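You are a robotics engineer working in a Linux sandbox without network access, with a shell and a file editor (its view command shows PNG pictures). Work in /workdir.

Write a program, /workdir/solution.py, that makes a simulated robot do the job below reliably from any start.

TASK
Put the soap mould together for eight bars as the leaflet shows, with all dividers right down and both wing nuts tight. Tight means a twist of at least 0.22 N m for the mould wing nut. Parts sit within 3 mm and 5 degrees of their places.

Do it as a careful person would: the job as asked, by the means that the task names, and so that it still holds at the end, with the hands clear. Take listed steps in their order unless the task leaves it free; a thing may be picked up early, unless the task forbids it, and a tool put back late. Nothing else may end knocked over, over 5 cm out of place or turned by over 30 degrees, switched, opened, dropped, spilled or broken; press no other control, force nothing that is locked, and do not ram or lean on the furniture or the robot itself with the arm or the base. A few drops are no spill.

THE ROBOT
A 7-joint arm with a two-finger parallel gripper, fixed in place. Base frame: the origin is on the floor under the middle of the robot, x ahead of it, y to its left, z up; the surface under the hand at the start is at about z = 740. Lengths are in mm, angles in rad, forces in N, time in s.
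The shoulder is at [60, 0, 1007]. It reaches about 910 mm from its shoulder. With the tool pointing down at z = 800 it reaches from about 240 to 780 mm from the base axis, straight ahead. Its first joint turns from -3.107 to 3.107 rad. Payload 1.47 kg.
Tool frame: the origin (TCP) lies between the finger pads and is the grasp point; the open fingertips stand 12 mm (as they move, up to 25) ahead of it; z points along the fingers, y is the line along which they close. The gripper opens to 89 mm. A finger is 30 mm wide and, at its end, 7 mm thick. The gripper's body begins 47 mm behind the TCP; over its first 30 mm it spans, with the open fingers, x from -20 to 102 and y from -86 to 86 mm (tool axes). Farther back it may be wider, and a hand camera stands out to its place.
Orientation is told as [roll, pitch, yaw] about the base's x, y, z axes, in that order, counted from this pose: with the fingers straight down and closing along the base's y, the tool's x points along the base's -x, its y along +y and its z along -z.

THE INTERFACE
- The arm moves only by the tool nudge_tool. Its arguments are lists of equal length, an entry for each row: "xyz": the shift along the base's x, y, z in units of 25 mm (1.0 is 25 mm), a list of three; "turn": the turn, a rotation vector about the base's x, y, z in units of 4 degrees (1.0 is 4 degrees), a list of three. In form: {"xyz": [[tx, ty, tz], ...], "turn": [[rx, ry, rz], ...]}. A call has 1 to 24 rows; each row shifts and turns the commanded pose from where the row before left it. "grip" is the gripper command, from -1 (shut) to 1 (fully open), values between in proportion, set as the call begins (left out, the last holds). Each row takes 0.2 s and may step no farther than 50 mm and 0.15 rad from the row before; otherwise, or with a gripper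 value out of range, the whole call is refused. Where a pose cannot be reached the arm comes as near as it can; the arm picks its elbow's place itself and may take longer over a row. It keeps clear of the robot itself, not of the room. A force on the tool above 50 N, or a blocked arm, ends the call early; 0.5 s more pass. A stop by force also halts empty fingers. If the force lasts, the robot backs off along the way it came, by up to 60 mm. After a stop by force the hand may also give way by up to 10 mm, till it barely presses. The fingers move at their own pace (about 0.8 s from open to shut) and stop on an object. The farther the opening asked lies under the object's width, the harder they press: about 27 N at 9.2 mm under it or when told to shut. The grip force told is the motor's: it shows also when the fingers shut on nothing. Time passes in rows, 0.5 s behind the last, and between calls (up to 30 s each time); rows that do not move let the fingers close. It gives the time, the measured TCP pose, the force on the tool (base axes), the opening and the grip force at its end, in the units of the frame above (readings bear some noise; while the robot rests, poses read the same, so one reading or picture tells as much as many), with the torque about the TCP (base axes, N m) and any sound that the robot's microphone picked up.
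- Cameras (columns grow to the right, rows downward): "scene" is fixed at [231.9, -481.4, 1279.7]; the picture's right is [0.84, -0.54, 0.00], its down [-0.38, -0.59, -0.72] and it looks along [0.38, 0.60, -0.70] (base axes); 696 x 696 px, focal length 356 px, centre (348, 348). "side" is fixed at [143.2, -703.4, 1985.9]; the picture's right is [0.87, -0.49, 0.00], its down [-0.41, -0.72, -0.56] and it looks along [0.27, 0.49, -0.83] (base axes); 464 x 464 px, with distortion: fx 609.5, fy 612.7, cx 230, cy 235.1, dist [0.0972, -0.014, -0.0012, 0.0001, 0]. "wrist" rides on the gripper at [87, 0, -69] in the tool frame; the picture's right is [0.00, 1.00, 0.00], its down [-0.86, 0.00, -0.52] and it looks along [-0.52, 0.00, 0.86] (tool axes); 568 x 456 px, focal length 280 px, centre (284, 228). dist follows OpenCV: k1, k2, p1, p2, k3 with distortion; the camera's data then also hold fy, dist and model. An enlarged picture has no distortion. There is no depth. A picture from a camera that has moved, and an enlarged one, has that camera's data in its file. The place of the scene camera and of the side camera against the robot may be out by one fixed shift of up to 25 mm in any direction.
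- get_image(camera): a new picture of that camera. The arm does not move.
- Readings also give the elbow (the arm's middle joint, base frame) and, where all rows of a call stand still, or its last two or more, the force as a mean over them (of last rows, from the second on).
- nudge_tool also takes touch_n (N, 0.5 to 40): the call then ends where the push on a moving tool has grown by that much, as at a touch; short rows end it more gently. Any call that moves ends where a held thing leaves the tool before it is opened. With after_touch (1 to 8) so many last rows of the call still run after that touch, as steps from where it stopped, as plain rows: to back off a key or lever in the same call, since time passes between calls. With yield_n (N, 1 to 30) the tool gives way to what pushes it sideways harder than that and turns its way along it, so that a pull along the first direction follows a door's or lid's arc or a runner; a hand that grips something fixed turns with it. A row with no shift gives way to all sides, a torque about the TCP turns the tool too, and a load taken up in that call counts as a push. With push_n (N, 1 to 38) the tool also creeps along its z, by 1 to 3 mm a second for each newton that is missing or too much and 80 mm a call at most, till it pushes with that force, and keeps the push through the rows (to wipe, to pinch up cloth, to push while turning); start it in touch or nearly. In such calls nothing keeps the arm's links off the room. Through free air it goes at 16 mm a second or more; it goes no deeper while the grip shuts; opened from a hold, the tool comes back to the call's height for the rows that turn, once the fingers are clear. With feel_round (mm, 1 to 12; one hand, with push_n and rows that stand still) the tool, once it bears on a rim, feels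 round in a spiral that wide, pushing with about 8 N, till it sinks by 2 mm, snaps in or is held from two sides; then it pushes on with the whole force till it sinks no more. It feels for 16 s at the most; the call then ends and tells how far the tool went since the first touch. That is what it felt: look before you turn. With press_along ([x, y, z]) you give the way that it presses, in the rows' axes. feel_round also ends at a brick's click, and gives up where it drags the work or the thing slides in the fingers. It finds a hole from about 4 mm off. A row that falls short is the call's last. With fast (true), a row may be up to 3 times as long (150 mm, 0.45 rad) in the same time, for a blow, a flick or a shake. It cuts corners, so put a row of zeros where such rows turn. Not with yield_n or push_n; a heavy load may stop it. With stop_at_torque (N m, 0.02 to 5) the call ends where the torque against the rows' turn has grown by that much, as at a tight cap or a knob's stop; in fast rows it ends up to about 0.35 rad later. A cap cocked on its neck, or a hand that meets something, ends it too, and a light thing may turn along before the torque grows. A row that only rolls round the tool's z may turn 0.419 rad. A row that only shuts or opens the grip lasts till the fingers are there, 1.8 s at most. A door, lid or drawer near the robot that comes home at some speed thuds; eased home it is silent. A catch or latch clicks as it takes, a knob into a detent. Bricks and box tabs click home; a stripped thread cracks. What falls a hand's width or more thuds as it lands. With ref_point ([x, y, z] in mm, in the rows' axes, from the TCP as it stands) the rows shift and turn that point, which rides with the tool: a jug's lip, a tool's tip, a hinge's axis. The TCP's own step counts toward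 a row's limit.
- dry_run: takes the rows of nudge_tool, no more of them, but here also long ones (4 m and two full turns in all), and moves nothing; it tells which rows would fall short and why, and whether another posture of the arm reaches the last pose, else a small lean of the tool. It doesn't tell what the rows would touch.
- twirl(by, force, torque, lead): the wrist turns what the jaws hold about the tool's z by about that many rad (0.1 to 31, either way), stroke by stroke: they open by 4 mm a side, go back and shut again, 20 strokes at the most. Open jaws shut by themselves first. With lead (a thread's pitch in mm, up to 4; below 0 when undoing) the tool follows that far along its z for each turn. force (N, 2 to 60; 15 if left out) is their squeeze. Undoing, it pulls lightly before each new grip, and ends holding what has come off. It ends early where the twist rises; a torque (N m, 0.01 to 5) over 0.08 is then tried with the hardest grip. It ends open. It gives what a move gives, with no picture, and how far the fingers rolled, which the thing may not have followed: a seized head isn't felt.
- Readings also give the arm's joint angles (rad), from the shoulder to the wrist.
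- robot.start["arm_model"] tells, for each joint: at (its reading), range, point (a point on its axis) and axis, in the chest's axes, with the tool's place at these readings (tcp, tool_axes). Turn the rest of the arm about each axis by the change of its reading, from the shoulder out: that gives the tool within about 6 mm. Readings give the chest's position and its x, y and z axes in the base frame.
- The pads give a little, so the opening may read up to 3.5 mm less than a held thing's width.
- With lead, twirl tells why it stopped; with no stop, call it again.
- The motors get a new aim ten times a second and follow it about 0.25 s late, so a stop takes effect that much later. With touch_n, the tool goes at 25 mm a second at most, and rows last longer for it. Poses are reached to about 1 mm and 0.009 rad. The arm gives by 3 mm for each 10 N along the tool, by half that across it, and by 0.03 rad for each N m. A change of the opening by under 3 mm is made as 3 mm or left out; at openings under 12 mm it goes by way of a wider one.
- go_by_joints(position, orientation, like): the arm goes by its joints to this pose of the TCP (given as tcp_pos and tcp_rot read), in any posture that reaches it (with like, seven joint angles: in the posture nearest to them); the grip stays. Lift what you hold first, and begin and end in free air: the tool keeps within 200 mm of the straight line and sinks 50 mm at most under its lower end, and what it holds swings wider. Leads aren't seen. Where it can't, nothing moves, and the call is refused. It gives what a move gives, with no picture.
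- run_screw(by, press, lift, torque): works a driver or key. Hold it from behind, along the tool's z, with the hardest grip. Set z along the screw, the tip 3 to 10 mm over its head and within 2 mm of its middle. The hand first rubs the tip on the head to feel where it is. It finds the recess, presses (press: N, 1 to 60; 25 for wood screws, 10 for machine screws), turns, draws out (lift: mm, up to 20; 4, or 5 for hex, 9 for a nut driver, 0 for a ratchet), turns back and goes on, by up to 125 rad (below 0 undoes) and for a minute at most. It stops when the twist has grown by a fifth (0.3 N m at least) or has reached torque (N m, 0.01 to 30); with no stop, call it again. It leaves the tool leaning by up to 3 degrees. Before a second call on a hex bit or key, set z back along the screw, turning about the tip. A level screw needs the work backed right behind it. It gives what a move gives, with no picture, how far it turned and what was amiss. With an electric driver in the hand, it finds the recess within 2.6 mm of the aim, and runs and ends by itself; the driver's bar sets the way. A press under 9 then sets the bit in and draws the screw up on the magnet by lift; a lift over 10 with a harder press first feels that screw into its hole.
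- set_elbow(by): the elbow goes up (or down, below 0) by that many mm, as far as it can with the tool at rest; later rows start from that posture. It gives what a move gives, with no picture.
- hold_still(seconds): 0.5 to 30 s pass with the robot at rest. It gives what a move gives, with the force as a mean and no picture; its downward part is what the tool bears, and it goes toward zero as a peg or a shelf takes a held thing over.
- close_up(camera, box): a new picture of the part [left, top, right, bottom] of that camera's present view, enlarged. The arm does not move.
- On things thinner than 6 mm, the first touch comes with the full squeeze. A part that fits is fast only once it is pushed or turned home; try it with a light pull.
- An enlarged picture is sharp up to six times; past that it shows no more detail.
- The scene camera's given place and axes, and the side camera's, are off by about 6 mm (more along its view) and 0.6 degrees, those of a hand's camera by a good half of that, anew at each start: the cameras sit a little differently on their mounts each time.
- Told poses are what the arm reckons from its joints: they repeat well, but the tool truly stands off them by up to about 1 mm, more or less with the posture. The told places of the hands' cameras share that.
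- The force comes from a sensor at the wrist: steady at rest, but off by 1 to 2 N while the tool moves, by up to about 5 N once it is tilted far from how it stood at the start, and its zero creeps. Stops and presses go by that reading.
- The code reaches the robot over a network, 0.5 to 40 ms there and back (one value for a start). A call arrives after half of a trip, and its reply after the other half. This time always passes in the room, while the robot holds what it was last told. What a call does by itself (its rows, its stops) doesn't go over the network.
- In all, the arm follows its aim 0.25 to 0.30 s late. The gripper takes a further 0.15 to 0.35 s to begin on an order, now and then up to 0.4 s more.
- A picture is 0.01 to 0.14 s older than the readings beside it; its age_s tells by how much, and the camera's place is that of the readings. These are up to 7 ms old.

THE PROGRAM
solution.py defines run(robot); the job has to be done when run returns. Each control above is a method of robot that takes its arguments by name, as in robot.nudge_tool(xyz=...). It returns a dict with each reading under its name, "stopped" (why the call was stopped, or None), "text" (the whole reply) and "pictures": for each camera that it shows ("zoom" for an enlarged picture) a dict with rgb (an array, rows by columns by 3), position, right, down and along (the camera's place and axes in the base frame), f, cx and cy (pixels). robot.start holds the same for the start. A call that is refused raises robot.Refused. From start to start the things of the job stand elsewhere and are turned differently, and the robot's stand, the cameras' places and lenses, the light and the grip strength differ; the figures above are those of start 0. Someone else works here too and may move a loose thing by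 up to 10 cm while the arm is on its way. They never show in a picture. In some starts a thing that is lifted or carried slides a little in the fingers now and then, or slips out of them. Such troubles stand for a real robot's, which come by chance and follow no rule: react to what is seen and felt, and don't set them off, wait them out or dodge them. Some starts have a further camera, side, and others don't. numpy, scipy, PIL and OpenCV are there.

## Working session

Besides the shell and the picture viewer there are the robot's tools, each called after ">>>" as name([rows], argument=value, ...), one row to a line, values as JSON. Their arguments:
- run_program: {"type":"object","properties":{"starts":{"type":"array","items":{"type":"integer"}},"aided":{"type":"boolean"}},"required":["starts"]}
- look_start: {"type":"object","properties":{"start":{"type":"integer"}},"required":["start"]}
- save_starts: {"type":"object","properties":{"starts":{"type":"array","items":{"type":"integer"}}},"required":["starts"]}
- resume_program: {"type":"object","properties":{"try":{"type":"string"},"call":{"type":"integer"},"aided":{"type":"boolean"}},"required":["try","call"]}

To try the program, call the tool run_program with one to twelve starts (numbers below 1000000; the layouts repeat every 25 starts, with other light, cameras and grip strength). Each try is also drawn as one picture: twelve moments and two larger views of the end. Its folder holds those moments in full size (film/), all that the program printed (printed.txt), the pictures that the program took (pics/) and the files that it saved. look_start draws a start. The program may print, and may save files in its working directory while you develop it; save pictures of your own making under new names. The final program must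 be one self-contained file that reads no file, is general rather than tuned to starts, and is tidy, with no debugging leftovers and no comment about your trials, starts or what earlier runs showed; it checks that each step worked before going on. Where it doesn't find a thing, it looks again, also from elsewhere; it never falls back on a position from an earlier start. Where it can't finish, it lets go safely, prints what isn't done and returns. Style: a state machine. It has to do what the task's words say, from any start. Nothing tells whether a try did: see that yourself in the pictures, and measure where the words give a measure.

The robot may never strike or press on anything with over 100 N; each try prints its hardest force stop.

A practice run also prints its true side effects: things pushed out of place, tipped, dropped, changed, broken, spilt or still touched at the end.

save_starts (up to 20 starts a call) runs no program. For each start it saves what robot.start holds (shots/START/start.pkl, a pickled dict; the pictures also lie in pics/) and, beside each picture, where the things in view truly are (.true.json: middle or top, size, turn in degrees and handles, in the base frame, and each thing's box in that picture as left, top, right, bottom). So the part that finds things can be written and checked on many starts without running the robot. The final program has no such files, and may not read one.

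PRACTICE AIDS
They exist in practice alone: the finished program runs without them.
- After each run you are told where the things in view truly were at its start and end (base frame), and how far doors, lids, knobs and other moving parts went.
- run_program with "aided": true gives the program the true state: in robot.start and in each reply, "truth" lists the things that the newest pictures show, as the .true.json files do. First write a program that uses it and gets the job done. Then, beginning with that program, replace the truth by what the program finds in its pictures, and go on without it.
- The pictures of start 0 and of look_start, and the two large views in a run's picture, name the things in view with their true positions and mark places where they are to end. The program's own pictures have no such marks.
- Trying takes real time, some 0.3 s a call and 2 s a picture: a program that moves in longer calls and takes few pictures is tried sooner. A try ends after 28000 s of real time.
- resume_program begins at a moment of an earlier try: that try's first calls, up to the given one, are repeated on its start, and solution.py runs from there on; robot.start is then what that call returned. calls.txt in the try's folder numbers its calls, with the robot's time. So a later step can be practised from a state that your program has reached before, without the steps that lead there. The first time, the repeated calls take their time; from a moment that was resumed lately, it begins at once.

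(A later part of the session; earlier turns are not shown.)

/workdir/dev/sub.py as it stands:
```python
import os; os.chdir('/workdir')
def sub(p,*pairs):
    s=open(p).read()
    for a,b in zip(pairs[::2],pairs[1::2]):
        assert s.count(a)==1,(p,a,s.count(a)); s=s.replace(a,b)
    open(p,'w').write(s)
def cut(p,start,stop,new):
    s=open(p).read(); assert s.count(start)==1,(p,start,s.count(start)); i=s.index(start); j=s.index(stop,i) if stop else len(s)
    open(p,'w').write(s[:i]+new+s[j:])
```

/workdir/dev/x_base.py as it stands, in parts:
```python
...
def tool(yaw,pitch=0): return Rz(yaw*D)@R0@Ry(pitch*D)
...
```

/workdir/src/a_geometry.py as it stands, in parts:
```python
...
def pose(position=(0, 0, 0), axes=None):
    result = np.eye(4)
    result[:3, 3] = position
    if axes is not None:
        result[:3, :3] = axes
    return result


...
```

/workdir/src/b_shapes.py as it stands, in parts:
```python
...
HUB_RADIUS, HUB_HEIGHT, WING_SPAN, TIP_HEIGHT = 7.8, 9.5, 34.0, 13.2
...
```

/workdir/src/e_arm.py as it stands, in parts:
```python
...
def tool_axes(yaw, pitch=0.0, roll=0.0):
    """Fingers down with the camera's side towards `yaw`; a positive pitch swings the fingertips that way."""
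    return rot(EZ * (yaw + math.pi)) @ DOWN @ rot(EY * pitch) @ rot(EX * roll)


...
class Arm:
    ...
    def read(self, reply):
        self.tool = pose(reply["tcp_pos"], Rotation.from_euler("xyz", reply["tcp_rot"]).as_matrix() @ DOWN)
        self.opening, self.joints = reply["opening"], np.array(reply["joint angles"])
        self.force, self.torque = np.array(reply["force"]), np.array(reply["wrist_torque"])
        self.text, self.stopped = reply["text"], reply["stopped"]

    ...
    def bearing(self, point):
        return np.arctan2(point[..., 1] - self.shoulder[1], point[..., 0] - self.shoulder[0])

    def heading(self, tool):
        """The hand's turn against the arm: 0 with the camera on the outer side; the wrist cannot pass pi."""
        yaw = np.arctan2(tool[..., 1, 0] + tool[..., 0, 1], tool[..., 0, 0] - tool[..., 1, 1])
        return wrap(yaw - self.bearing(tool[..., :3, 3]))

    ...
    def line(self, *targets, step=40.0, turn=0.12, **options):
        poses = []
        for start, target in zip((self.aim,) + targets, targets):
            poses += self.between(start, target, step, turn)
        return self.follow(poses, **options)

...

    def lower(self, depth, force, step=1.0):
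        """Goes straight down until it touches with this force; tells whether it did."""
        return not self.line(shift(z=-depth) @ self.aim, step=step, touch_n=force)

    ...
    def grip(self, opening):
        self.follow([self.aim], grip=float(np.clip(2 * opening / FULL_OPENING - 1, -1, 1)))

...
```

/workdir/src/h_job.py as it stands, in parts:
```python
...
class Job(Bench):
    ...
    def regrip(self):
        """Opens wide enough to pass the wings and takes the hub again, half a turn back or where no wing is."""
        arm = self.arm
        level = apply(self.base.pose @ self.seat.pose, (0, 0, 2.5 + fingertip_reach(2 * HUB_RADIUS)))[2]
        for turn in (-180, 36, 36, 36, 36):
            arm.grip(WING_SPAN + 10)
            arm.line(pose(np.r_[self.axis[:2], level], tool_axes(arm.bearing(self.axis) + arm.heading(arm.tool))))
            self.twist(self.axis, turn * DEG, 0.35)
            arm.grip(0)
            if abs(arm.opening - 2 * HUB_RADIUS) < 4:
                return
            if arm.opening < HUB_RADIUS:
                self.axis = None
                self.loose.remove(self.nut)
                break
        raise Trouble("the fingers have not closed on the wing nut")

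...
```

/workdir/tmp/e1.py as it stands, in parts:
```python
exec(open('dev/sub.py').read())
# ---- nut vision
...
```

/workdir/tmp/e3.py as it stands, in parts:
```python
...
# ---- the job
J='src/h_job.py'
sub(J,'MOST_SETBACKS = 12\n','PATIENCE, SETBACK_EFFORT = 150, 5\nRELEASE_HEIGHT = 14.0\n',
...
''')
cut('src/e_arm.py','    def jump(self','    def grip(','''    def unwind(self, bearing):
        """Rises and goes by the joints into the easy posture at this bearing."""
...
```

```bash
cd /workdir; rm -rf src_bak11; cp -r src src_bak11; python3 - <<'E'
exec(open('dev/sub.py').read())
sub('src/h_job.py', """            arm.grip(WING_SPAN + 10)
            arm.line(pose(np.r_[self.axis[:2], level]""", """            arm.grip(WING_SPAN + 10)
            arm.trim_aim()
            arm.line(pose(np.r_[self.axis[:2], level]""")
sub('src/e_arm.py', '''    def lower(self, depth, force, step=1.0):''', '''    def trim_aim(self):
        """Takes out the offset that a push leaves between the aim and the tool, once the hand is free again."""
        if abs((self.aim - self.tool)[2, 3]) > 1.5:
            self.aim = pose(self.tool[:3, 3], self.aim[:3, :3])

    def lower(self, depth, force, step=1.0):''')
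E
grep -h -B1 -A0 "n1 grip=-0.01" runs/05[45]_*/log.txt runs/060_*/log.txt | grep "grip=-0.01" | awk '{print $NF}' | sort -n | awk '{a[NR]=$1} END{for(i=1;i<=8;i++) printf a[i]" "; printf " ... "; for(i=NR-7;i<=NR;i++) printf a[i]" "; print NR}'; sed -n 1,430p src/h_job.py
```

```text
-6.0 -5.9 -3.5 -2.7 -1.3 -1.0 -0.9 -0.7  ... 0.9 0.9 1.0 1.0 1.0 1.0 1.3 1.3 383
# ---------------------------------------------------------------- the job

PATIENCE, SETBACK_EFFORT = 400, 5
HAUL_LENGTHS = (12, 24, 36)
FIRM_PULL = 38.0
RELEASE_HEIGHT = 16.0
CARRY_MARGIN = 22.0
ACROSS_TRIES = (0, 0.7, -0.7, 0, 1.3, -1.3, 0.4, -0.4, 1.9, -1.9)
HOLE_TRIES = [(0, 0)] + [(radius * math.cos(angle), radius * math.sin(angle))
                         for radius, count in ((1.1, 6), (2.1, 9)) for angle in np.arange(count) * 2 * math.pi / count]
JAM_TRIES = ((0, 0), (0, 0), (0.8, 0), (-0.8, 0), (0, 0.7), (0, -0.7), (1.6, 0), (-1.6, 0))
OUTLINE_BIAS = 0.4  # a held nut's outline puts it this much too far from the camera's side
STROKE_END = 110 * DEG  # the hand's heading swings this far to either side as it turns a nut
TIGHT = 0.34


class Job(Bench):
    """A state machine: each state is a method that gives the next state, or None at the end."""

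    def __init__(self, robot):
        super().__init__(robot)
        self.plan = self.offset = self.scene = None
        self.nut = self.seat = self.nut_grasp = self.axis = None
        self.hauls, self.mould_checked = 0, False
        self.misses, self.rests_used = [], []
        self.effort = 0

    def run(self):
        """Steps through the states; gives up where much effort has brought no further part into the mould."""
        state, most_placed = self.survey, 0
        while state:
            try:
                state = state()
            except Exception as trouble:  # whatever has gone wrong, the hand has to be freed
                self.count_setback(trouble)
                state = self.break_out if state == self.recover else self.recover
            self.effort += 1
            if len(self.placed) > most_placed:
                self.effort, self.slides, self.rests_used, most_placed = 0, 0, [], len(self.placed)
            if state and self.effort > PATIENCE:
                state = self.give_up()

    def count_setback(self, reason):
        print("Setback:", reason)
        self.effort += SETBACK_EFFORT

    # -- getting to know the table

    def survey(self):
        arm = self.arm
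        arm.grip(FULL_OPENING)
        arm.unwind(SURVEY_SPOTS[0][0] * DEG)
        views = self.scan_table()
        frame = self.find_base(views)
        if frame is None:
            raise Trouble("the base of the mould is not to be seen")
        self.base, middle = Body(BASE, frame), frame[:3, 3]
        turned = [self.view_from(pose(np.r_[middle[:2], 935], tool_axes(arm.bearing(middle) + turn)))
                  for turn in (math.pi / 2, -math.pi / 2)]
        if not self.calibrate(views + turned):
            self.base = None
            raise Trouble("the pictures of the base do not agree")
        self.find_parts(views)
        return self.choose

    def choose(self):
        """Picks the next step of the leaflet and the part for it."""
        empty = [seat for seat in self.seats if not seat.part]
        if not empty:
            return self.finish
        shape, intruder = empty[0].shape, next((part for part in self.loose if self.lies_on_mould(part)), None)
        if intruder and intruder.shape is not shape:
            return self.shift_part(intruder)
        in_the_way = [seat for seat in self.seats[self.seats.index(empty[0]):] if seat.part and seat.shape is not shape]
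        if in_the_way:
            return self.undo(in_the_way[-1])
        seats = [seat for seat in empty if seat.shape is shape]
        if len(empty) > 1 and self.hauls < 8 and self.haulage():
            return self.haul
        parts = [intruder] if intruder else [part for part in self.loose if part.shape is shape]
        if not parts:
            return self.search
        if shape is NUT:
            self.nut, self.seat = parts[0], seats[0]
            return self.study_nut
        self.plan = plan_seating(self.arm, self.base, parts, seats, self.things, self.misses)
        return self.approach if self.plan else self.shift_part(parts[0])

    def lies_on_mould(self, part):
        """Whether a loose board is in the way of the parts that are still to go in."""
        room = box(-STUD_X - 14, STUD_X + 14, -GROOVE_Y - 12, GROOVE_Y + 12, 2, 200)[None]
        return part.shape is not NUT and separation(part.frame, part.shape.solids, self.base.pose, room) < 0

    def shift_part(self, part):
        """Sets about moving a part to a better place: in the fingers or, where they keep missing it, by sliding it."""
        seats = [seat for seat in self.seats if seat.shape is part.shape and not seat.part]
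        self.plan = len(self.misses) < 2 and plan_shifting(self.arm, self.base, part, seats, self.things,
                                                           self.misses, self.rests_used)
        return self.approach if self.plan else self.make_room(part)

    def studs(self):
        return apply(self.base.pose, [(x, 0, STUD_HEIGHT) for x in (-STUD_X, STUD_X)])

    def overreach(self, frame):
        """By how much the studs and the long sides of a mould at this pose are farther out than is easy to work at."""
        places = [(x, y, STUD_HEIGHT + 35) for x, y in ((-STUD_X, 0), (STUD_X, 0), (0, -60), (0, 60))]
        tools = np.array([pose(place, tool_axes(self.arm.bearing(place))) for place in apply(frame, places)])
        return np.maximum(38 - self.arm.spare_reach(tools), 0)

    def haulage(self):
        """The stud to draw and its shift that bring the mould best within reach; None if needless or blocked."""
        now, around, options = self.overreach(self.base.pose), self.others(self.base, *self.placed), []
        if now.max() < 16:
            return None
        least_room = min(3, clearance(self.base.pose, BASE.solids, around))
        for stud, turn, length in itertools.product(self.studs(), range(-90, 91, 15), HAUL_LENGTHS):
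            way = -length * rot(EZ * (self.arm.bearing(stud) + turn * DEG))[:, 0]
            gain = norm(now) - norm(self.overreach(self.trailed(stud, way)))
            pushing = max(way @ unit((self.base.pose[:3, 3] - stud) * (1, 1, 0)), 0)
            if gain > 4:
                options.append((0.1 * length + 0.3 * pushing - gain, (stud, way)))

        def blockage(option):
            return 0 if clearance(self.trailed(*option), BASE.solids, around) >= least_room else math.inf
        return cheapest(options, blockage)

    def trailed(self, stud, way):
        """The pose of the base once it has trailed after this stud; it swivels about a point beyond its middle."""
        lever = 1.6 * (stud - self.base.pose[:3, 3]) * (1, 1, 0)
        turn = np.cross(unit(lever), unit(lever + way))
        return shift(*stud + way) @ spin(turn) @ shift(*-stud) @ self.base.pose

    def haul(self):
        """Draws the mould a little nearer by the tip of a stud, with the hand leaning as far as its reach asks."""
        arm, (stud, way) = self.arm, self.haulage()
        self.hauls += 1
        self.set_fingers(30)
        for pitch in np.arange(0, 46, 15) * DEG:
            axes = tool_axes(arm.bearing(stud), pitch)
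            tool = fingertips_on(stud - 7.5 * EZ + axes[:, 2] * (20, 20, 0), axes)
            if arm.spare_reach(shift(z=25) @ tool) > 20:
                break
        self.go(shift(z=25) @ tool)
        if arm.line(tool, step=3, touch_n=4):
            arm.grip(0)
            if arm.opening > 3:
                arm.line(shift(*way) @ tool, step=3, touch_n=25)
                self.base.pose = self.trailed(stud, (arm.tool - tool)[:3, 3] * (1, 1, 0))
        self.let_go(30)
        self.take_stock(self.scan_round(self.base.pose[:3, 3]))
        return self.choose

    def undo(self, seat):
        """Takes a part out again, because one that has to go in before it has come out of its seat."""
        if seat.shape is NUT:
            return self.give_up
        part = self.unseat(seat)
        self.plan = plan_shifting(self.arm, self.base, part, [seat], self.things)
        return self.approach if self.plan else self.give_up

    # -- boards

    def approach(self):
        """Brings the hand in front of the part and makes sure that it is still there."""
        part, grasp = self.plan.part, self.plan.grasp
        part.pose = expected = part.pose @ grasp.symmetry
        self.set_fingers(grasp.opening)
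        self.go_to_take(part.pose @ grasp.closing @ shift(z=-STANDOFF))
        starts = [expected]
        if part.shape in (SIDE, END) and abs(expected[2, 2]) > 0.95:
            starts.append(expected @ turned_over(part.shape, EZ))
        match = self.sight_loose([self.arm.look()], part, starts, (4, 2.5, 1.5, 0.8))
        if match.seen > 30 and not match.convincing:
            part.pose = expected
            return self.lose(part)
        distance, angle = gap(expected @ grasp.closing, part.pose @ grasp.closing)
        return self.take if distance < 8 and angle < 5 * DEG else self.choose

    def take(self):
        arm, part, grasp = self.arm, self.plan.part, self.plan.grasp
        target = part.pose @ grasp.closing
        self.misses.append(target)
        arm.line(target @ shift(z=-36), step=15)
        arrived = arm.line(target @ shift(z=1.5 * (grasp.depth < 4)), step=4, touch_n=5)
        if not arrived and gap(arm.tool, target)[0] > 2.5:
            raise Trouble("the fingers met something beside the " + part.shape.name)
        arm.grip(0)
        if abs(arm.opening - grasp.width) > 3.5:
            raise Trouble("the fingers have not closed on the " + part.shape.name)
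        off = change_between(target, arm.tool) * (1, 0, 1, 0, 1, 0)
        part.pose, part.held, arm.holding = inv(nudged(grasp.holding, off)), True, True
        if not arm.line(shift(z=25) @ arm.aim, step=6, touch_n=15):
            arm.line(shift(z=48) @ arm.aim, step=2, touch_n=FIRM_PULL)
            raise Trouble("the %s has been wedged" % part.shape.name)
        self.misses.clear()
        if not self.plan.seat:
            return self.put_down
        askew = arm.opening > grasp.width + 1.6
        return self.reset_grip if askew else self.carry

    def home(self):
        """Where the held part is to end: between the grooves that take it, as they really stand."""
        seat = self.plan.seat
        goal, holders = seat.pose, {END: SIDE, CROSS_DIVIDER: SIDE, LONG_DIVIDER: END}.get(seat.shape)
        if holders:
            ends = [apply(inv(goal) @ holder.part.pose, (apply(inv(holder.pose), goal[:3, 3])[0], 2, 0))
                    for holder in self.seats if holder.shape is holders]
            left, right = sorted(ends, key=lambda end: end[0])
            goal = goal @ flat_pose(0, (left[1] + right[1]) / 2, 0, math.atan2(*(right - left)[1::-1]))
        return self.base.pose @ goal

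    def poised(self, heights, along=0.0, across=(0.0, 0.0)):
        """The tool's pose that holds the part's two lower corners, the far one first, so high over the seat's mouth."""
        part = self.plan.part
        length, _, height = part.shape.size
        far = -math.copysign(1, inv(part.pose)[0, 3])
        turn = far * np.array([0, heights[1] - heights[0], across[0] - across[1]]) / length
        offset = pose((far * along, np.mean(across), self.plan.seat.entry + np.mean(heights)), rot(turn))
        return self.home() @ shift(z=-height) @ offset @ shift(z=height) @ inv(part.pose)

    def carry(self):
        """Brings the part over its seat, clear of the studs, and checks both in pictures."""
        part = self.plan.part
        rise = STUD_HEIGHT + 10 - (0 if part.shape is SIDE else WALL_HEIGHT)
        self.go(self.poised((rise, rise)), CARRY_MARGIN)
        if part.shape.colour != "wood":
            along = inv(part.pose)[0, 3]
            belied = self.sight_load().belied
            part.pose = part.pose @ shift(inv(part.pose)[0, 3] - along)
            if belied and self.plan.regrips < 2 or self.has_slid():
                return self.reset_grip
        if self.mould_in_doubt():
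            return self.find_mould
        return self.thread_bar if part.shape is BAR else self.touch_off

    def mould_in_doubt(self):
        """Looks at the mould; right after it has been looked at from all sides, one poor picture does not count."""
        checked, self.mould_checked = self.mould_checked, False
        return not self.mould_stands() and not checked

    def has_slid(self):
        distance, angle = gap(inv(self.plan.part.pose), self.plan.grasp.holding)
        return distance > 8 or angle > 4 * DEG

    def reset_grip(self):
        """Stands a part that may have slid on the table to take it anew; a divider stays between the fingers."""
        arm, part, grasp = self.arm, self.plan.part, self.plan.grasp
        self.count_setback("the %s has to be gripped anew" % part.shape.name)
        self.plan.regrips += 1
        self.mistrust_hold()
        target = plan_standing(arm, part.shape, grasp, self.things)
        part.pose = inv(grasp.holding)
        self.go(shift(z=self.droop) @ target, CARRY_MARGIN)
        arm.line(shift(z=-3) @ target, step=2.5, touch_n=8)
        self.droop = 0.0
        if part.shape not in DIVIDERS:
            part.pose, part.held = target @ part.pose, False
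            self.let_go(grasp.opening)
            return self.inspect
        arm.holding = False
        arm.grip(grasp.width + 8)
        arm.line(target, step=3, touch_n=6)
        arm.holding = True
        arm.grip(0)
        arm.line(shift(z=20) @ target, step=6)
        starts = [part.pose @ shift(along) for along in (0, -4, 4, -8, 8, -13, 13, -19, 19)]
        if self.eye.best_fit([arm.look()], part, starts, slack(3, 0.1, 0.3, 0.1, 0.15, 0.1), self.things,
                             (3, 1.5, 0.8)).share > 0.8:
            along = shift(inv(part.pose)[0, 3] - grasp.holding[0, 3])
            self.plan.grasp = replace(grasp, closing=along @ grasp.closing, holding=along @ grasp.holding)
        part.pose = inv(self.plan.grasp.holding)
        return self.carry if self.plan.regrips % 3 else self.doubt_seat

    def doubt_seat(self):
        """Looks whether a divider that is thought to lie elsewhere fills the seat already."""
        shape = self.load.shape
        if self.find_in_seat(self.scan_round(self.base.pose[:3, 3], 1130), shape):
            self.loose = [part for part in self.loose if part.held or part.shape is not shape]
        return self.find_mould

    def touch_off(self):
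        """Presses the board's lower edge down beside its groove, which levels it and tells its height."""
        arm, part, seat = self.arm, self.plan.part, self.plan.seat
        aside = (math.copysign(0.4 * part.shape.size[1] + 4, inv(seat.pose)[1, 3]),) * 2
        for _ in range(3):
            if not arm.line(self.poised((20, 20), 0, aside), self.poised((14, 14), 0, aside), step=4, touch_n=3):
                break
            arm.line(self.poised((5, 5), 0, aside), step=2.5, touch_n=3)
            arm.line(self.poised((-4, -4), 0, aside), step=1, touch_n=6)
            excess = arm.press() - self.poised((0, 0))[2, 3]
            level = pose(arm.tool[:3, 3], self.home()[:3, :3])
            tilt = rot_vector((inv(level) @ arm.tool @ part.pose)[:3, :3]) * EY
            part.pose = inv(arm.tool) @ shift(z=-excess) @ level @ spin(-tilt) @ inv(level) @ arm.tool @ part.pose
            if self.has_slid():
                break
            arm.line(self.poised((3.5, 3.5), 0, aside), step=3)
            if abs(excess) < 2.5:
                arm.line(self.poised((3.5, 3.5)), step=3)
                self.sight_mould()
                return self.enter
        arm.line(shift(z=30) @ arm.aim, step=6)
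        return self.reset_grip

    def dip(self, start, stop, onward, lean):
        """Swings a corner down from one pose to the next and moves it onward; tells whether it is in its groove.

        A corner that misses lands on the groove's edge, or it pushes a loose side outwards by more than `lean`.
        """
        arm = self.arm
        arm.line(start, step=2, turn=0.01)
        way = [blend(start, stop, share) for share in np.linspace(0.1, 1, 10)]
        if arm.follow(way, touch_n=2.5, stop_at_torque=0.14):
            arm.line(onward, step=0.6, touch_n=3)
            if self.plan.part.shape not in (END, CROSS_DIVIDER) or self.sides_stand(lean):
                return True
            arm.line(stop, step=1)
        arm.line(start, step=1)
        return False

    def enter(self):
        """Sets the far corner into its groove, moves it to the groove's end and then lowers the near corner."""
        arm, shape = self.arm, self.plan.part.shape
        back, forth = {SIDE: (-3, 5), LONG_DIVIDER: (-1.4, 2.4)}.get(shape, (-1.8, 2))
        for far in ACROSS_TRIES:
            start, stop, ahead = (self.poised((height, 2.5), along, (far, far))
                                  for height, along in ((2.5, back), (-3, back), (-3, forth)))
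            if self.dip(start, stop, ahead, 4):
                break
        else:
            raise Trouble("the %s does not find its groove" % shape.name)
        along = forth - gap(arm.aim, ahead)[0]
        home = along - 0.6 if shape is SIDE and along < forth - 0.1 else 0
        for near in ACROSS_TRIES:
            across = far, 0.6 * far + near
            if self.dip(self.poised((-3, 2.5), along, across), self.poised((-3, -3), along, across),
                        self.poised((-3, -3), home, across), 2.5):
                self.offset = home, 0.7 * np.array(across)
                return self.sink
        raise Trouble("the %s does not find its second groove" % shape.name)

    def thread_bar(self):
        """Finds the stud with the bar's hole."""
        arm = self.arm
        if not arm.line(self.poised((4, 4)), step=4, touch_n=3):
            raise Trouble("the clamp bar touched the stud too early")
        self.sight_mould()
        for along, across in HOLE_TRIES:
            arm.line(self.poised((2, 2), along, (across, across)))
            if arm.line(self.poised((-4, -4), along, (across, across)), step=0.9, touch_n=3):
                self.offset = 0.7 * along, 0.7 * np.array([across, across])
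                return self.sink
            arm.line(self.poised((2, 2), along, (across, across)))
        raise Trouble("the clamp bar does not find its stud")

    def sink(self):
        """Lowers the part, easing it past whatever it catches on, and lets go.

        A board between the loose sides is let go a little above its place: held fast, it would lever them over.
        """
        arm, part, seat = self.arm, self.plan.part, self.plan.seat
        along, across = self.offset
        height = (0 if part.shape in (SIDE, BAR) else RELEASE_HEIGHT) - seat.entry
        for ahead, aside in JAM_TRIES:
            goal = self.poised((height, height), along + ahead, across + aside)
            arm.line(shift(z=arm.aim[2, 3] - goal[2, 3]) @ goal, step=0.8, touch_n=6)
            if not arm.line(shift(z=-3) @ goal, step=2, touch_n=5):
                arm.press()
            excess = arm.tool[2, 3] - goal[2, 3]
            if excess < 4:
                break
            arm.line(shift(z=3.5) @ arm.aim)
        self.settle_in(part, seat, self.home())
        self.let_go(self.plan.grasp.opening)
        return self.choose if part.shape in (SIDE, BAR) and abs(excess) < 1.5 else self.press_home

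    def settle_in(self, part, seat, frame):
        part.pose, part.held, part.carrier, seat.part = inv(self.base.pose) @ frame, False, self.base, part
        self.loose.remove(part)

    def let_go(self, opening):
        arm = self.arm
        arm.holding, self.droop = False, 0.0
        arm.line(pose(np.r_[arm.aim[:2, 3], arm.tool[2, 3]], arm.aim[:3, :3]))
        arm.grip(opening)
        way = [arm.eased(arm.polar(arm.aim @ shift(z=-back)), spare) for back, spare in ((20, 2), (STANDOFF, 8))]
        arm.line(*way, step=10)

    def press_home(self):
        """Presses on the part's top with the fingertips and feels whether it is right down."""
        arm, part, seat = self.arm, self.plan.part, self.plan.seat
        level, heights = apply(self.base.pose, seat.pose[:3, 3])[2], []
        arm.line(shift(z=seat.entry / 2) @ arm.aim)
        arm.grip(0)
        upright = pose(axes=tool_axes(arm.bearing(arm.aim[:3, 3]) + arm.heading(arm.aim)))
        leans = [blend(upright, arm.aim, share)[:3, :3] for share in np.linspace(0, 1.2, 7)]
        spread = GROOVE_Y + 4 if part.shape is BAR else 0.3 * part.shape.size[0]  # an upturned bar is high at its ends
        for along in (-spread, spread):
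            spot = np.r_[apply(part.frame, (along, 0, 0))[:2], level]
            tools = [fingertips_on(spot, axes) for axes in leans]
            for tool in [tool for tool in tools if strain(arm, tool, seat.entry + 6) < math.inf][:1]:
                arm.line(shift(z=seat.entry + 6) @ tool, step=8, touch_n=4)
                for step in (3, 1.5):
                    arm.line(shift(z=-5) @ tool, step=step, touch_n=6)
                heights.append(arm.tool[2, 3] - tool[2, 3])
                arm.line(shift(z=seat.entry + 6) @ tool, step=10)
        if heights and max(np.abs(heights)) < 2.2:
            return self.choose if self.mould_stands() else self.find_mould
        self.count_setback("%s is not right down" % seat.name)
        self.unseat(seat)
        part.pose = shift(z=np.mean(heights or [0])) @ part.pose
        return self.inspect

    def unseat(self, seat):
        part, seat.part = seat.part, None
        part.pose, part.carrier = part.frame, None
        self.loose.append(part)
        return part

    def put_down(self):
        """Sets the part down where it can be taken in a better way; in a slot it is then leant against the pegs."""
        arm, part, rest = self.arm, self.plan.part, self.plan.rest
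        self.sight_load()
        self.go(shift(z=28) @ rest[0] @ inv(part.pose))
        self.sight_load()
        for aside in (0, 3, -3, 6, -6):
            way = [shift(*aside * rest[0][:3, 1] * (1, 1, 0)) @ frame @ inv(part.pose) for frame in rest]
            arm.line(shift(z=26) @ way[0], step=3)
            if arm.line(shift(z=5) @ way[0], step=2, touch_n=2.5):
                arm.lower(12, 2, step=0.7)
            excess = arm.tool[2, 3] - way[0][2, 3]
```

```bash
cd /workdir; grep -B6 -A6 "grip=-0.01.* -[56]\.[0-9]$" runs/05[45]_*/log.txt runs/060_*/log.txt | cut -c1-190 | sed 's/runs.//; s/log.txt//'
```

```text
054_start202/- #546 n19 touch=3 p 581.4 151.8 855.0 F -1.7 -0.4 -0.1 M 0.08 -0.07 0.01 o15.6 TOUCH15: e -0.6 0.8 -0.0
054_start202/-== start_nut #546
054_start202/- #547 n20 push_=4 p 581.2 152.5 854.2 F -2.8 -3.7 5.0 M 0.05 -0.01 0.04 o15.6  e 0.1 -1.7 -0.8
054_start202/- #548 h secon=0.5 p 581.2 152.5 854.2 F -3.0 -3.4 4.8 M 0.04 -0.09 0.03 o15.6 
054_start202/- #549 n10 touch=6 p 581.1 152.6 854.2 F 1.3 -2.6 -3.6 M 0.06 -0.23 -0.01 o15.6  e -0.1 0.1 -6.0
054_start202/-== screw #549
054_start202/: #550 n1 grip=-0.01 p 581.1 152.6 854.2 F -0.7 -0.5 0.5 M 0.07 -0.11 0.02 o43.6  e -0.1 0.1 -6.0
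054_start202/- #551 n1  p 579.7 154.3 847.1 F -0.6 0.1 0.0 M -0.01 -0.09 0.01 o43.6  e -1.4 2.4 -3.0
054_start202/- #552 n9  p 580.9 154.4 847.1 F -0.7 -0.6 0.1 M 0.06 -0.11 0.01 o43.6  e -0.2 2.5 -3.0
054_start202/- #553 n1 grip=-1.0 p 581.0 154.6 848.6 F 0.6 0.8 1.6 M 0.04 -0.06 0.01 o15.6  e -0.1 2.7 -1.5
054_start202/- #554 n16 stop_=0.12 p 580.6 151.8 848.5 F 0.2 -0.5 1.0 M 0.05 -0.10 -0.02 o14.8 TORQ14: e 0.0 0.0 0.0
054_start202/-== tighten #554
054_start202/- #555 n1  p 580.6 151.8 848.5 F -0.5 -0.7 0.5 M 0.04 -0.19 0.05 o14.8  e 0.0 -0.0 0.0
--
060_start36/- #667 n19 touch=3 p 741.4 3.0 854.9 F -0.2 -0.2 -1.7 M -0.05 0.00 0.01 o15.5 TOUCH15: e -0.2 0.0 -0.0
060_start36/-== start_nut #667
060_start36/- #668 n20 push_=4 p 741.5 3.3 854.1 F -2.8 -1.0 4.1 M -0.04 0.14 0.02 o15.5  e 0.1 -0.3 -0.8
060_start36/- #669 h secon=0.5 p 741.5 3.3 854.1 F -3.1 -0.8 4.3 M -0.07 0.13 0.02 o15.5 
060_start36/- #670 n10 touch=6 p 741.5 3.4 854.1 F 2.9 -1.9 -3.0 M -0.09 -0.02 -0.01 o15.5  e 0.0 0.1 -6.0
060_start36/-== screw #670
060_start36/: #671 n1 grip=-0.01 p 741.5 3.4 854.2 F 0.3 0.0 -0.5 M -0.03 0.04 0.00 o43.7  e 0.0 0.1 -5.9
060_start36/- #672 n1  p 740.7 4.4 846.8 F -0.1 0.0 -0.3 M -0.03 -0.02 0.00 o43.7  e -0.6 1.3 -3.6
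060_start36/- #673 n9  p 740.9 4.4 847.3 F 0.3 0.2 -0.7 M -0.05 0.05 0.00 o43.7  e -0.4 1.3 -3.1
060_start36/- #674 n1 grip=-1.0 p 741.7 4.3 848.3 F 1.2 0.1 2.3 M 0.06 -0.01 0.01 o15.5  e 0.4 1.2 -2.1
060_start36/- #675 n16 stop_=0.12 p 741.0 2.6 848.0 F 1.1 -2.7 1.8 M -0.01 0.06 0.06 o15.5  e -0.3 -0.5 -2.4
060_start36/- #676 n1 grip=-0.01 p 741.1 3.8 846.9 F 0.0 -0.2 -0.6 M -0.01 0.00 0.00 o44.3  e -0.2 0.7 -3.5
060_start36/- #677 n1  p 741.0 3.7 846.8 F 0.0 -0.1 -0.5 M -0.01 0.00 0.00 o44.3  e -0.3 0.8 -3.6
```

```bash
cd /workdir; cp src_bak11/* src/; python3 - <<'E'
exec(open('dev/sub.py').read())
sub('src/h_job.py', """            arm.line(pose(np.r_[self.axis[:2], level], tool_axes(arm.bearing(self.axis) + arm.heading(arm.tool))))""",
"""            arm.realign(pose(np.r_[self.axis[:2], level], tool_axes(arm.bearing(self.axis) + arm.heading(arm.tool))))""")
sub('src/e_arm.py', '''    def lower(self, depth, force, step=1.0):''', '''    def realign(self, target):
        """Takes the free hand to the pose, and takes out an offset that a push has left between aim and tool."""
        self.line(target)
        if abs((target - self.tool)[2, 3]) > 1.5:
            self.aim = pose(self.tool[:3, 3], target[:3, :3])
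            self.line(target)

    def lower(self, depth, force, step=1.0):''')
E
cat src/[a-y]_*.py > solution.py; python3 -m py_compile solution.py; awk 'length>120' solution.py; wc -l solution.py; cp solution.py final_061.py; ls runs | sed 's/.*start//' | sort -n | uniq | tr '\n' ' '; sed -n 1,40p solution.py
```

```text
2718 solution.py
0 1 2 3 4 5 6 7 8 9 10 11 18 19 20 21 22 23 24 25 26 27 28 29 30 31 32 33 34 35 36 44 48 49 50 53 54 55 56 57 61 76 77 78 79 83 84 100 102 106 109 110 126 128 129 130 132 133 135 136 137 138 139 140 141 142 162 163 164 165 166 167 175 177 179 181 183 185 201 202 205 206 209 210 213 215 """Puts the eight-bar soap mould together, step by step as its leaflet shows.

Lengths are in mm, angles in rad, forces in N. A pose is a 4 x 4 matrix. The frame of a
board-like part has its origin in the middle of its top face, x along it and z up.
"""
import functools
import itertools
import math
import re
from dataclasses import dataclass, replace

import cv2
import numpy as np
from scipy import ndimage, optimize
from scipy.spatial.transform import Rotation

DEG = math.pi / 180
EX, EY, EZ = np.eye(3)


# ---------------------------------------------------------------- poses

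def rot(vector):
    return Rotation.from_rotvec(np.asarray(vector, float)).as_matrix()


def rot_vector(matrix):
    return Rotation.from_matrix(matrix).as_rotvec()


def pose(position=(0, 0, 0), axes=None):
    result = np.eye(4)
    result[:3, 3] = position
    if axes is not None:
        result[:3, :3] = axes
    return result


def flat_pose(x, y, z, yaw=0.0):
    return pose((x, y, z), rot(EZ * yaw))
```

>>> run_program(starts=[312,314,316,318,319,321,323,324])

```text
start 312: the program ran to its end; ended at 1253 s after 808 calls; force stops 0; side effects: none; picture: runs/061_start312/film.png
truly, at the start (base frame, mm): soap mould base middle [646.0, 3.0, 786.0], turned 91.0 degrees; long mould side middle [421.0, 393.0, 751.0], turned -75.0 degrees; long mould side middle [585.0, 332.0, 774.0], turned 90.0 degrees; short mould end middle [535.0, -187.0, 771.0], turned -180.0 degrees; short mould end middle [535.0, -363.0, 771.0], turned 0.0 degrees; long divider middle [535.0, 332.0, 771.0], turned -90.0 degrees; cross divider middle [535.0, -231.0, 771.0], turned 0.0 degrees; cross divider middle [535.0, -275.0, 771.0], turned 0.0 degrees; cross divider middle [535.0, -319.0, 771.0], turned 0.0 degrees; teal clamp bar middle [718.0, 323.0, 750.0], turned 118.0 degrees; teal clamp bar middle [710.0, -291.0, 750.0], turned -119.0 degrees; mould wing nut middle [366.0, -452.0, 748.0], turned 64.0 degrees; mould wing nut middle [613.0, -433.0, 748.0], turned 38.0 degrees
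truly, at the end (base frame, mm): soap mould base middle [645.0, 3.0, 786.0], turned 90.0 degrees; long mould side middle [712.0, 3.0, 783.0], turned -90.0 degrees; long mould side middle [578.0, 4.0, 783.0], turned -90.0 degrees; short mould end middle [645.0, 112.0, 786.0], turned 180.0 degrees; short mould end middle [645.0, -105.0, 786.0], turned 0.0 degrees; long divider middle [645.0, 3.0, 786.0], turned 90.0 degrees; cross divider middle [645.0, 4.0, 786.0], turned 0.0 degrees; cross divider middle [646.0, -49.0, 786.0], turned 0.0 degrees; cross divider middle [646.0, 55.0, 786.0], turned 0.0 degrees; teal clamp bar middle [645.0, -119.0, 813.0], turned -180.0 degrees; teal clamp bar middle [644.0, 125.0, 813.0], turned -180.0 degrees; mould wing nut middle [645.0, -119.0, 832.0], turned -137.0 degrees; mould wing nut middle [645.0, 125.0, 832.0], turned -114.0 degrees; soap mould leaflet middle [955.0, 65.0, 873.0], turned -89.0 degrees
The mould is together.

start 314: the program ran to its end; ended at 1212 s after 753 calls; force stops 0; side effects: none; picture: runs/061_start314/film.png
truly, at the start (base frame, mm): soap mould base middle [480.0, 64.0, 786.0], turned 1.0 degrees; long mould side middle [783.0, 342.0, 768.0], turned 76.0 degrees; long mould side middle [585.0, 332.0, 774.0], turned 90.0 degrees; short mould end middle [535.0, -187.0, 771.0], turned -180.0 degrees; short mould end middle [535.0, -363.0, 771.0], turned 0.0 degrees; long divider middle [535.0, 332.0, 771.0], turned -90.0 degrees; cross divider middle [535.0, -231.0, 771.0], turned 0.0 degrees; cross divider middle [535.0, -275.0, 771.0], turned 0.0 degrees; cross divider middle [535.0, -319.0, 771.0], turned 0.0 degrees; teal clamp bar middle [684.0, 290.0, 750.0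], turned -79.0 degrees; teal clamp bar middle [758.0, -403.0, 750.0], turned 175.0 degrees; mould wing nut middle [482.0, -457.0, 748.0], turned 107.0 degrees; mould wing nut middle [589.0, -486.0, 748.0], turned -30.0 degrees
truly, at the end (base frame, mm): soap mould base middle [480.0, 63.0, 786.0], turned 1.0 degrees; long mould side middle [479.0, 131.0, 783.0], turned -179.0 degrees; long mould side middle [481.0, -4.0, 783.0], turned 1.0 degrees; short mould end middle [372.0, 62.0, 786.0], turned -89.0 degrees; short mould end middle [589.0, 66.0, 786.0], turned 91.0 degrees; long divider middle [480.0, 64.0, 786.0], turned -179.0 degrees; cross divider middle [532.0, 64.0, 786.0], turned 91.0 degrees; cross divider middle [428.0, 63.0, 786.0], turned -89.0 degrees; cross divider middle [480.0, 63.0, 786.0], turned 91.0 degrees; teal clamp bar middle [603.0, 66.0, 813.0], turned -89.0 degrees; teal clamp bar middle [359.0, 61.0, 813.0], turned -89.0 degrees; mould wing nut middle [358.0, 62.0, 832.0], turned -112.0 degrees; mould wing nut middle [602.0, 65.0, 832.0], turned -105.0 degrees
The mould is together.

start 316: the program ran to its end; ended at 1197 s after 756 calls; force stops 0; side effects: none; picture: runs/061_start316/film.png
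truly, at the start (base frame, mm): soap mould base middle [481.0, -43.0, 786.0], turned 56.0 degrees; long mould side middle [407.0, 292.0, 768.0], turned -99.0 degrees; long mould side middle [753.0, 5.0, 768.0], turned 100.0 degrees; short mould end middle [535.0, -237.0, 771.0], turned -180.0 degrees; short mould end middle [535.0, -413.0, 771.0], turned 0.0 degrees; long divider middle [535.0, 282.0, 771.0], turned -90.0 degrees; cross divider middle [535.0, -281.0, 771.0], turned 0.0 degrees; cross divider middle [535.0, -325.0, 771.0], turned 0.0 degrees; cross divider middle [535.0, -369.0, 771.0], turned 0.0 degrees; teal clamp bar middle [715.0, 312.0, 750.0], turned 19.0 degrees; teal clamp bar middle [765.0, -243.0, 750.0], turned 94.0 degrees; mould wing nut middle [478.0, -471.0, 748.0], turned 32.0 degrees; mould wing nut middle [467.0, -560.0, 748.0], turned 138.0 degrees
truly, at the end (base frame, mm): soap mould base middle [481.0, -43.0, 786.0], turned 56.0 degrees; long mould side middle [425.0, -5.0, 783.0], turned -124.0 degrees; long mould side middle [536.0, -81.0, 783.0], turned 56.0 degrees; short mould end middle [541.0, 47.0, 786.0], turned 145.0 degrees; short mould end middle [420.0, -132.0, 786.0], turned -34.0 degrees; long divider middle [481.0, -43.0, 786.0], turned -124.0 degrees; cross divider middle [509.0, 0.0, 786.0], turned -34.0 degrees; cross divider middle [481.0, -42.0, 786.0], turned -34.0 degrees; cross divider middle [452.0, -86.0, 786.0], turned -34.0 degrees; teal clamp bar middle [549.0, 58.0, 813.0], turned -34.0 degrees; teal clamp bar middle [412.0, -144.0, 813.0], turned 146.0 degrees; mould wing nut middle [412.0, -143.0, 832.0], turned -146.0 degrees; mould wing nut middle [550.0, 58.0, 832.0], turned -88.0 degrees
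Setback: the long divider has to be gripped anew
The mould is together.

start 318: the program ran to its end; ended at 1429 s after 901 calls; force stops 0; side effects: none; picture: runs/061_start318/film.png
truly, at the start (base frame, mm): soap mould base middle [619.0, 3.0, 786.0], turned -139.0 degrees; long mould side middle [485.0, 332.0, 774.0], turned -90.0 degrees; long mould side middle [364.0, 319.0, 768.0], turned -52.0 degrees; short mould end middle [535.0, -187.0, 771.0], turned -180.0 degrees; short mould end middle [535.0, -363.0, 771.0], turned 0.0 degrees; long divider middle [535.0, 332.0, 771.0], turned -90.0 degrees; cross divider middle [535.0, -231.0, 771.0], turned 0.0 degrees; cross divider middle [535.0, -275.0, 771.0], turned 0.0 degrees; cross divider middle [535.0, -319.0, 771.0], turned 0.0 degrees; teal clamp bar middle [726.0, 419.0, 750.0], turned -26.0 degrees; teal clamp bar middle [683.0, -333.0, 750.0], turned -67.0 degrees; mould wing nut middle [411.0, -394.0, 748.0], turned -31.0 degrees; mould wing nut middle [555.0, -484.0, 748.0], turned 93.0 degrees
truly, at the end (base frame, mm): soap mould base middle [619.0, 3.0, 786.0], turned -139.0 degrees; long mould side middle [575.0, 54.0, 783.0], turned -139.0 degrees; long mould side middle [663.0, -47.0, 783.0], turned 41.0 degrees; short mould end middle [701.0, 74.0, 786.0], turned 131.0 degrees; short mould end middle [538.0, -68.0, 786.0], turned -49.0 degrees; long divider middle [620.0, 3.0, 786.0], turned -139.0 degrees; cross divider middle [659.0, 37.0, 786.0], turned -49.0 degrees; cross divider middle [580.0, -31.0, 786.0], turned -49.0 degrees; cross divider middle [619.0, 3.0, 786.0], turned 131.0 degrees; teal clamp bar middle [711.0, 82.0, 813.0], turned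 -49.0 degrees; teal clamp bar middle [527.0, -76.0, 813.0], turned -49.0 degrees; mould wing nut middle [527.0, -77.0, 832.0], turned -125.0 degrees; mould wing nut middle [711.0, 83.0, 832.0], turned -105.0 degrees; soap mould leaflet middle [920.0, 93.0, 873.0], turned -92.0 degrees
Setback: the short end has slid in the fingers
Setback: the short end has to be gripped anew
Setback: the cross divider does not find its second groove
Setback: the cross divider has to be gripped anew
Setback: the cross divider has to be gripped anew
Setback: the part has left the fingers
Setback: the clamp bar has to be gripped anew
Setback: the part has left the fingers
The mould is together.

start 319: the program ran to its end; ended at 1308 s after 832 calls; force stops 0; side effects: none; picture: runs/061_start319/film.png
truly, at the start (base frame, mm): soap mould base middle [726.0, -45.0, 786.0], turned -20.0 degrees; long mould side middle [535.0, 232.0, 774.0], turned -90.0 degrees; long mould side middle [417.0, 52.0, 768.0], turned -59.0 degrees; short mould end middle [585.0, -287.0, 771.0], turned -180.0 degrees; short mould end middle [585.0, -463.0, 771.0], turned 0.0 degrees; long divider middle [585.0, 232.0, 771.0], turned -90.0 degrees; cross divider middle [585.0, -331.0, 771.0], turned 0.0 degrees; cross divider middle [585.0, -375.0, 771.0], turned 0.0 degrees; cross divider middle [585.0, -419.0, 771.0], turned 0.0 degrees; teal clamp bar middle [739.0, 245.0, 750.0], turned 66.0 degrees; teal clamp bar middle [796.0, -303.0, 750.0], turned -66.0 degrees; mould wing nut middle [359.0, -447.0, 748.0], turned 142.0 degrees; mould wing nut middle [432.0, -308.0, 748.0], turned 85.0 degrees
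truly, at the end (base frame, mm): soap mould base middle [639.0, -19.0, 786.0], turned -31.0 degrees; long mould side middle [675.0, 38.0, 783.0], turned 149.0 degrees; long mould side middle [605.0, -77.0, 783.0], turned -31.0 degrees; short mould end middle [547.0, 37.0, 786.0], turned -121.0 degrees; short mould end middle [732.0, -75.0, 786.0], turned 59.0 degrees; long divider middle [640.0, -19.0, 786.0], turned 149.0 degrees; cross divider middle [684.0, -46.0, 786.0], turned -121.0 degrees; cross divider middle [639.0, -19.0, 786.0], turned 59.0 degrees; cross divider middle [595.0, 9.0, 786.0], turned -121.0 degrees; teal clamp bar middle [743.0, -82.0, 813.0], turned 59.0 degrees; teal clamp bar middle [535.0, 44.0, 813.0], turned 59.0 degrees; mould wing nut middle [744.0, -82.0, 832.0], turned -121.0 degrees; mould wing nut middle [535.0, 44.0, 832.0], turned -110.0 degrees; soap mould leaflet middle [1014.0, -80.0, 873.0], turned -90.0 degrees
The mould is together.

start 321: the program ran to its end; ended at 1282 s after 802 calls; force stops 0; side effects: none; picture: runs/061_start321/film.png
truly, at the start (base frame, mm): soap mould base middle [628.0, 59.0, 786.0], turned -26.0 degrees; long mould side middle [485.0, 382.0, 774.0], turned -90.0 degrees; long mould side middle [408.0, 137.0, 768.0], turned -84.0 degrees; short mould end middle [535.0, -137.0, 771.0], turned -180.0 degrees; short mould end middle [535.0, -313.0, 771.0], turned 0.0 degrees; long divider middle [535.0, 382.0, 771.0], turned -90.0 degrees; cross divider middle [535.0, -181.0, 771.0], turned 0.0 degrees; cross divider middle [535.0, -225.0, 771.0], turned 0.0 degrees; cross divider middle [535.0, -269.0, 771.0], turned 0.0 degrees; teal clamp bar middle [733.0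, 333.0, 750.0], turned -25.0 degrees; teal clamp bar middle [670.0, -211.0, 750.0], turned 95.0 degrees; mould wing nut middle [323.0, -386.0, 748.0], turned 175.0 degrees; mould wing nut middle [476.0, -416.0, 748.0], turned -33.0 degrees
truly, at the end (base frame, mm): soap mould base middle [628.0, 59.0, 786.0], turned -26.0 degrees; long mould side middle [658.0, 119.0, 783.0], turned 154.0 degrees; long mould side middle [599.0, -1.0, 783.0], turned -26.0 degrees; short mould end middle [531.0, 107.0, 786.0], turned -116.0 degrees; short mould end middle [725.0, 12.0, 786.0], turned 64.0 degrees; long divider middle [628.0, 60.0, 786.0], turned 154.0 degrees; cross divider middle [581.0, 83.0, 786.0], turned 64.0 degrees; cross divider middle [674.0, 37.0, 786.0], turned -116.0 degrees; cross divider middle [628.0, 60.0, 786.0], turned 64.0 degrees; teal clamp bar middle [737.0, 5.0, 813.0], turned 64.0 degrees; teal clamp bar middle [519.0, 112.0, 813.0], turned -116.0 degrees; mould wing nut middle [737.0, 5.0, 832.0], turned -95.0 degrees; mould wing nut middle [518.0, 113.0, 832.0], turned -108.0 degrees; soap mould leaflet middle [939.0, 110.0, 873.0], turned -87.0 degrees
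Setback: the part has left the fingers
Setback: a clamp bar is not where it was
Setback: the clamp bar has slid in the fingers
Setback: the clamp bar has to be gripped anew
The mould is together.

start 323: the program ran to its end; ended at 1433 s after 914 calls; force stops 0; side effects: none; picture: runs/061_start323/film.png
truly, at the start (base frame, mm): soap mould base middle [700.0, -4.0, 786.0], turned -92.0 degrees; long mould side middle [378.0, 343.0, 768.0], turned -134.0 degrees; long mould side middle [585.0, 332.0, 774.0], turned 90.0 degrees; short mould end middle [535.0, -187.0, 771.0], turned -180.0 degrees; short mould end middle [535.0, -363.0, 771.0], turned 0.0 degrees; long divider middle [535.0, 332.0, 771.0], turned -90.0 degrees; cross divider middle [535.0, -231.0, 771.0], turned 0.0 degrees; cross divider middle [535.0, -275.0, 771.0], turned 0.0 degrees; cross divider middle [535.0, -319.0, 771.0], turned 0.0 degrees; teal clamp bar middle [703.0, 236.0, 750.0], turned 148.0 degrees; teal clamp bar middle [764.0, -360.0, 750.0], turned -34.0 degrees; mould wing nut middle [382.0, -438.0, 748.0], turned -96.0 degrees; mould wing nut middle [553.0, -399.0, 748.0], turned -80.0 degrees
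truly, at the end (base frame, mm): soap mould base middle [680.0, -8.0, 786.0], turned -100.0 degrees; long mould side middle [614.0, 3.0, 783.0], turned -100.0 degrees; long mould side middle [747.0, -20.0, 783.0], turned 80.0 degrees; short mould end middle [699.0, 98.0, 786.0], turned 170.0 degrees; short mould end middle [663.0, -116.0, 786.0], turned -10.0 degrees; long divider middle [681.0, -9.0, 786.0], turned -100.0 degrees; cross divider middle [690.0, 43.0, 786.0], turned -10.0 degrees; cross divider middle [681.0, -8.0, 786.0], turned -10.0 degrees; cross divider middle [673.0, -60.0, 786.0], turned -10.0 degrees; teal clamp bar middle [661.0, -129.0, 813.0], turned 170.0 degrees; teal clamp bar middle [702.0, 113.0, 813.0], turned -10.0 degrees; mould wing nut middle [701.0, 112.0, 832.0], turned -111.0 degrees; mould wing nut middle [660.0, -129.0, 832.0], turned -122.0 degrees; soap mould leaflet middle [942.0, -12.0, 873.0], turned -89.0 degrees
Setback: the short end has to be gripped anew
Setback: the part has left the fingers
The mould is together.

start 324: the program ran to its end; ended at 2034 s after 1357 calls; force stops 0; side effects: none; picture: runs/061_start324/film.png
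truly, at the start (base frame, mm): soap mould base middle [586.0, 12.0, 786.0], turned 10.0 degrees; long mould side middle [485.0, 332.0, 774.0], turned -90.0 degrees; long mould side middle [592.0, 297.0, 775.0], turned 80.0 degrees; short mould end middle [535.0, -187.0, 771.0], turned -180.0 degrees; short mould end middle [535.0, -363.0, 771.0], turned 0.0 degrees; long divider middle [535.0, 332.0, 771.0], turned -90.0 degrees; cross divider middle [535.0, -231.0, 771.0], turned 0.0 degrees; cross divider middle [535.0, -275.0, 771.0], turned 0.0 degrees; cross divider middle [535.0, -319.0, 771.0], turned 0.0 degrees; teal clamp bar middle [791.0, 273.0, 750.0], turned 176.0 degrees; teal clamp bar middle [674.0, -372.0, 750.0], turned 67.0 degrees; mould wing nut middle [354.0, -483.0, 748.0], turned -62.0 degrees; mould wing nut middle [517.0, -533.0, 748.0], turned -161.0 degrees
truly, at the end (base frame, mm): soap mould base middle [586.0, 13.0, 786.0], turned 10.0 degrees; long mould side middle [575.0, 79.0, 783.0], turned -170.0 degrees; long mould side middle [598.0, -53.0, 783.0], turned -170.0 degrees; short mould end middle [692.0, 32.0, 786.0], turned 100.0 degrees; short mould end middle [479.0, -6.0, 786.0], turned -80.0 degrees; long divider middle [586.0, 13.0, 786.0], turned -170.0 degrees; cross divider middle [637.0, 22.0, 786.0], turned 100.0 degrees; cross divider middle [586.0, 12.0, 786.0], turned 100.0 degrees; cross divider middle [535.0, 4.0, 786.0], turned 100.0 degrees; teal clamp bar middle [466.0, -9.0, 813.0], turned -80.0 degrees; teal clamp bar middle [706.0, 33.0, 813.0], turned 100.0 degrees; mould wing nut middle [465.0, -8.0, 832.0], turned -113.0 degrees; mould wing nut middle [706.0, 34.0, 832.0], turned -90.0 degrees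; soap mould leaflet middle [929.0, -2.0, 873.0], turned -90.0 degrees
Setback: the part has left the fingers
Setback: the long side has been wedged
Setback: a long side has no room round it for the fingers
Setback: a long side is not where it was
Setback: the part has left the fingers
Setback: the part has left the fingers
Setback: a wing nut is not where it was
Setback: a wing nut is not where it was
Setback: a wing nut is not where it was
Setback: a wing nut is not where it was
Setback: a wing nut is not where it was
Setback: a wing nut is not where it was
Setback: a wing nut is not where it was
Setback: a wing nut is not where it was
Setback: a wing nut is not where it was
Setback: a wing nut is not where it was
Setback: a wing nut is not where it was
Setback: a wing nut is not where it was
Setback: a wing nut is not where it was
Setback: a wing nut is not where it was
Setback: a wing nut is not where it was
Setback: a wing nut is not where it was
The mould is together.
```

```bash
cd /workdir; R=runs/061_start324; ls $R/pics/*.png | wc -l; ls $R/pics/*.png | sed 's/.*\///' | sort -n | tr '\n' ' ' | sed 's/_wrist.png/w/g; s/_zoom.png/z/g' | fold -w 200; head -5 $R/calls.txt | cut -c1-300; grep -n "left the" $R/calls.txt | cut -c1-300
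```

```text
248
000_scene.png 000_side.png 000w 008w 012w 017w 020w 024w 030w 034w 038w 045w 048w 056w 063w 066w 068w 083w 102w 118w 121w 124w 128w 133w 150w 155w 160w 164w 183w 188w 193w 198w 202w 207w 212w 217w 219
w 221w 223w 225w 228w 238w 242w 246w 253w 255w 257w 259w 266w 286w 292w 294w 296w 299w 307w 311w 315w 333w 337w 343w 345w 347w 350w 353w 360w 364w 368w 385w 393w 399w 401w 403w 404w 412w 438w 442w 449
w 451w 453w 454w 461w 465w 469w 486w 490w 497w 499w 501w 502w 509w 513w 517w 534w 538w 545w 547w 550w 551w 558w 562w 566w 583w 589w 595w 597w 599w 600w 602w 625w 632w 639w 641w 643w 645w 647w 649w 651
w 652w 654w 666z 672z 681z 685z 693z 696z 715w 719w 722w 725w 730z 734z 745z 750z 759z 764z 778w 779z 870z 874z 894w 897w 900w 903w 908z 911z 915w 919w 922w 925w 929z 932z 937w 941w 945w 949w 954z 959
z 964w 968w 974w 979w 984z 988z 993w 997w 1000w 1003w 1008z 1012z 1018w 1022w 1026w 1030w 1035z 1041z 1046w 1050w 1053w 1057w 1062z 1066z 1071w 1076w 1080w 1085w 1091z 1095z 1099w 1103w 1107w 1110w 11
14z 1118z 1123w 1127w 1131w 1135w 1141z 1145z 1149w 1152w 1155w 1158w 1162z 1165z 1169w 1173w 1177w 1180w 1184z 1188z 1193w 1197w 1201w 1205w 1211z 1215z 1219w 1222w 1225w 1228w 1232z 1235z 1239w 1242
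w 1245w 1248w 1253z 1256z 1260w 1264w 1267w 1270w 1274z 1277z 1282w 1286w 1290w 1294w 1299z 1303z 1316z 1319z 1329z 1332z 1348w 1349z 1425w 1 0.8 s nudge_tool
2 1.8 s nudge_tool
3 5.1 s go_by_joints
4 7.1 s nudge_tool
5 7.9 s nudge_tool
```

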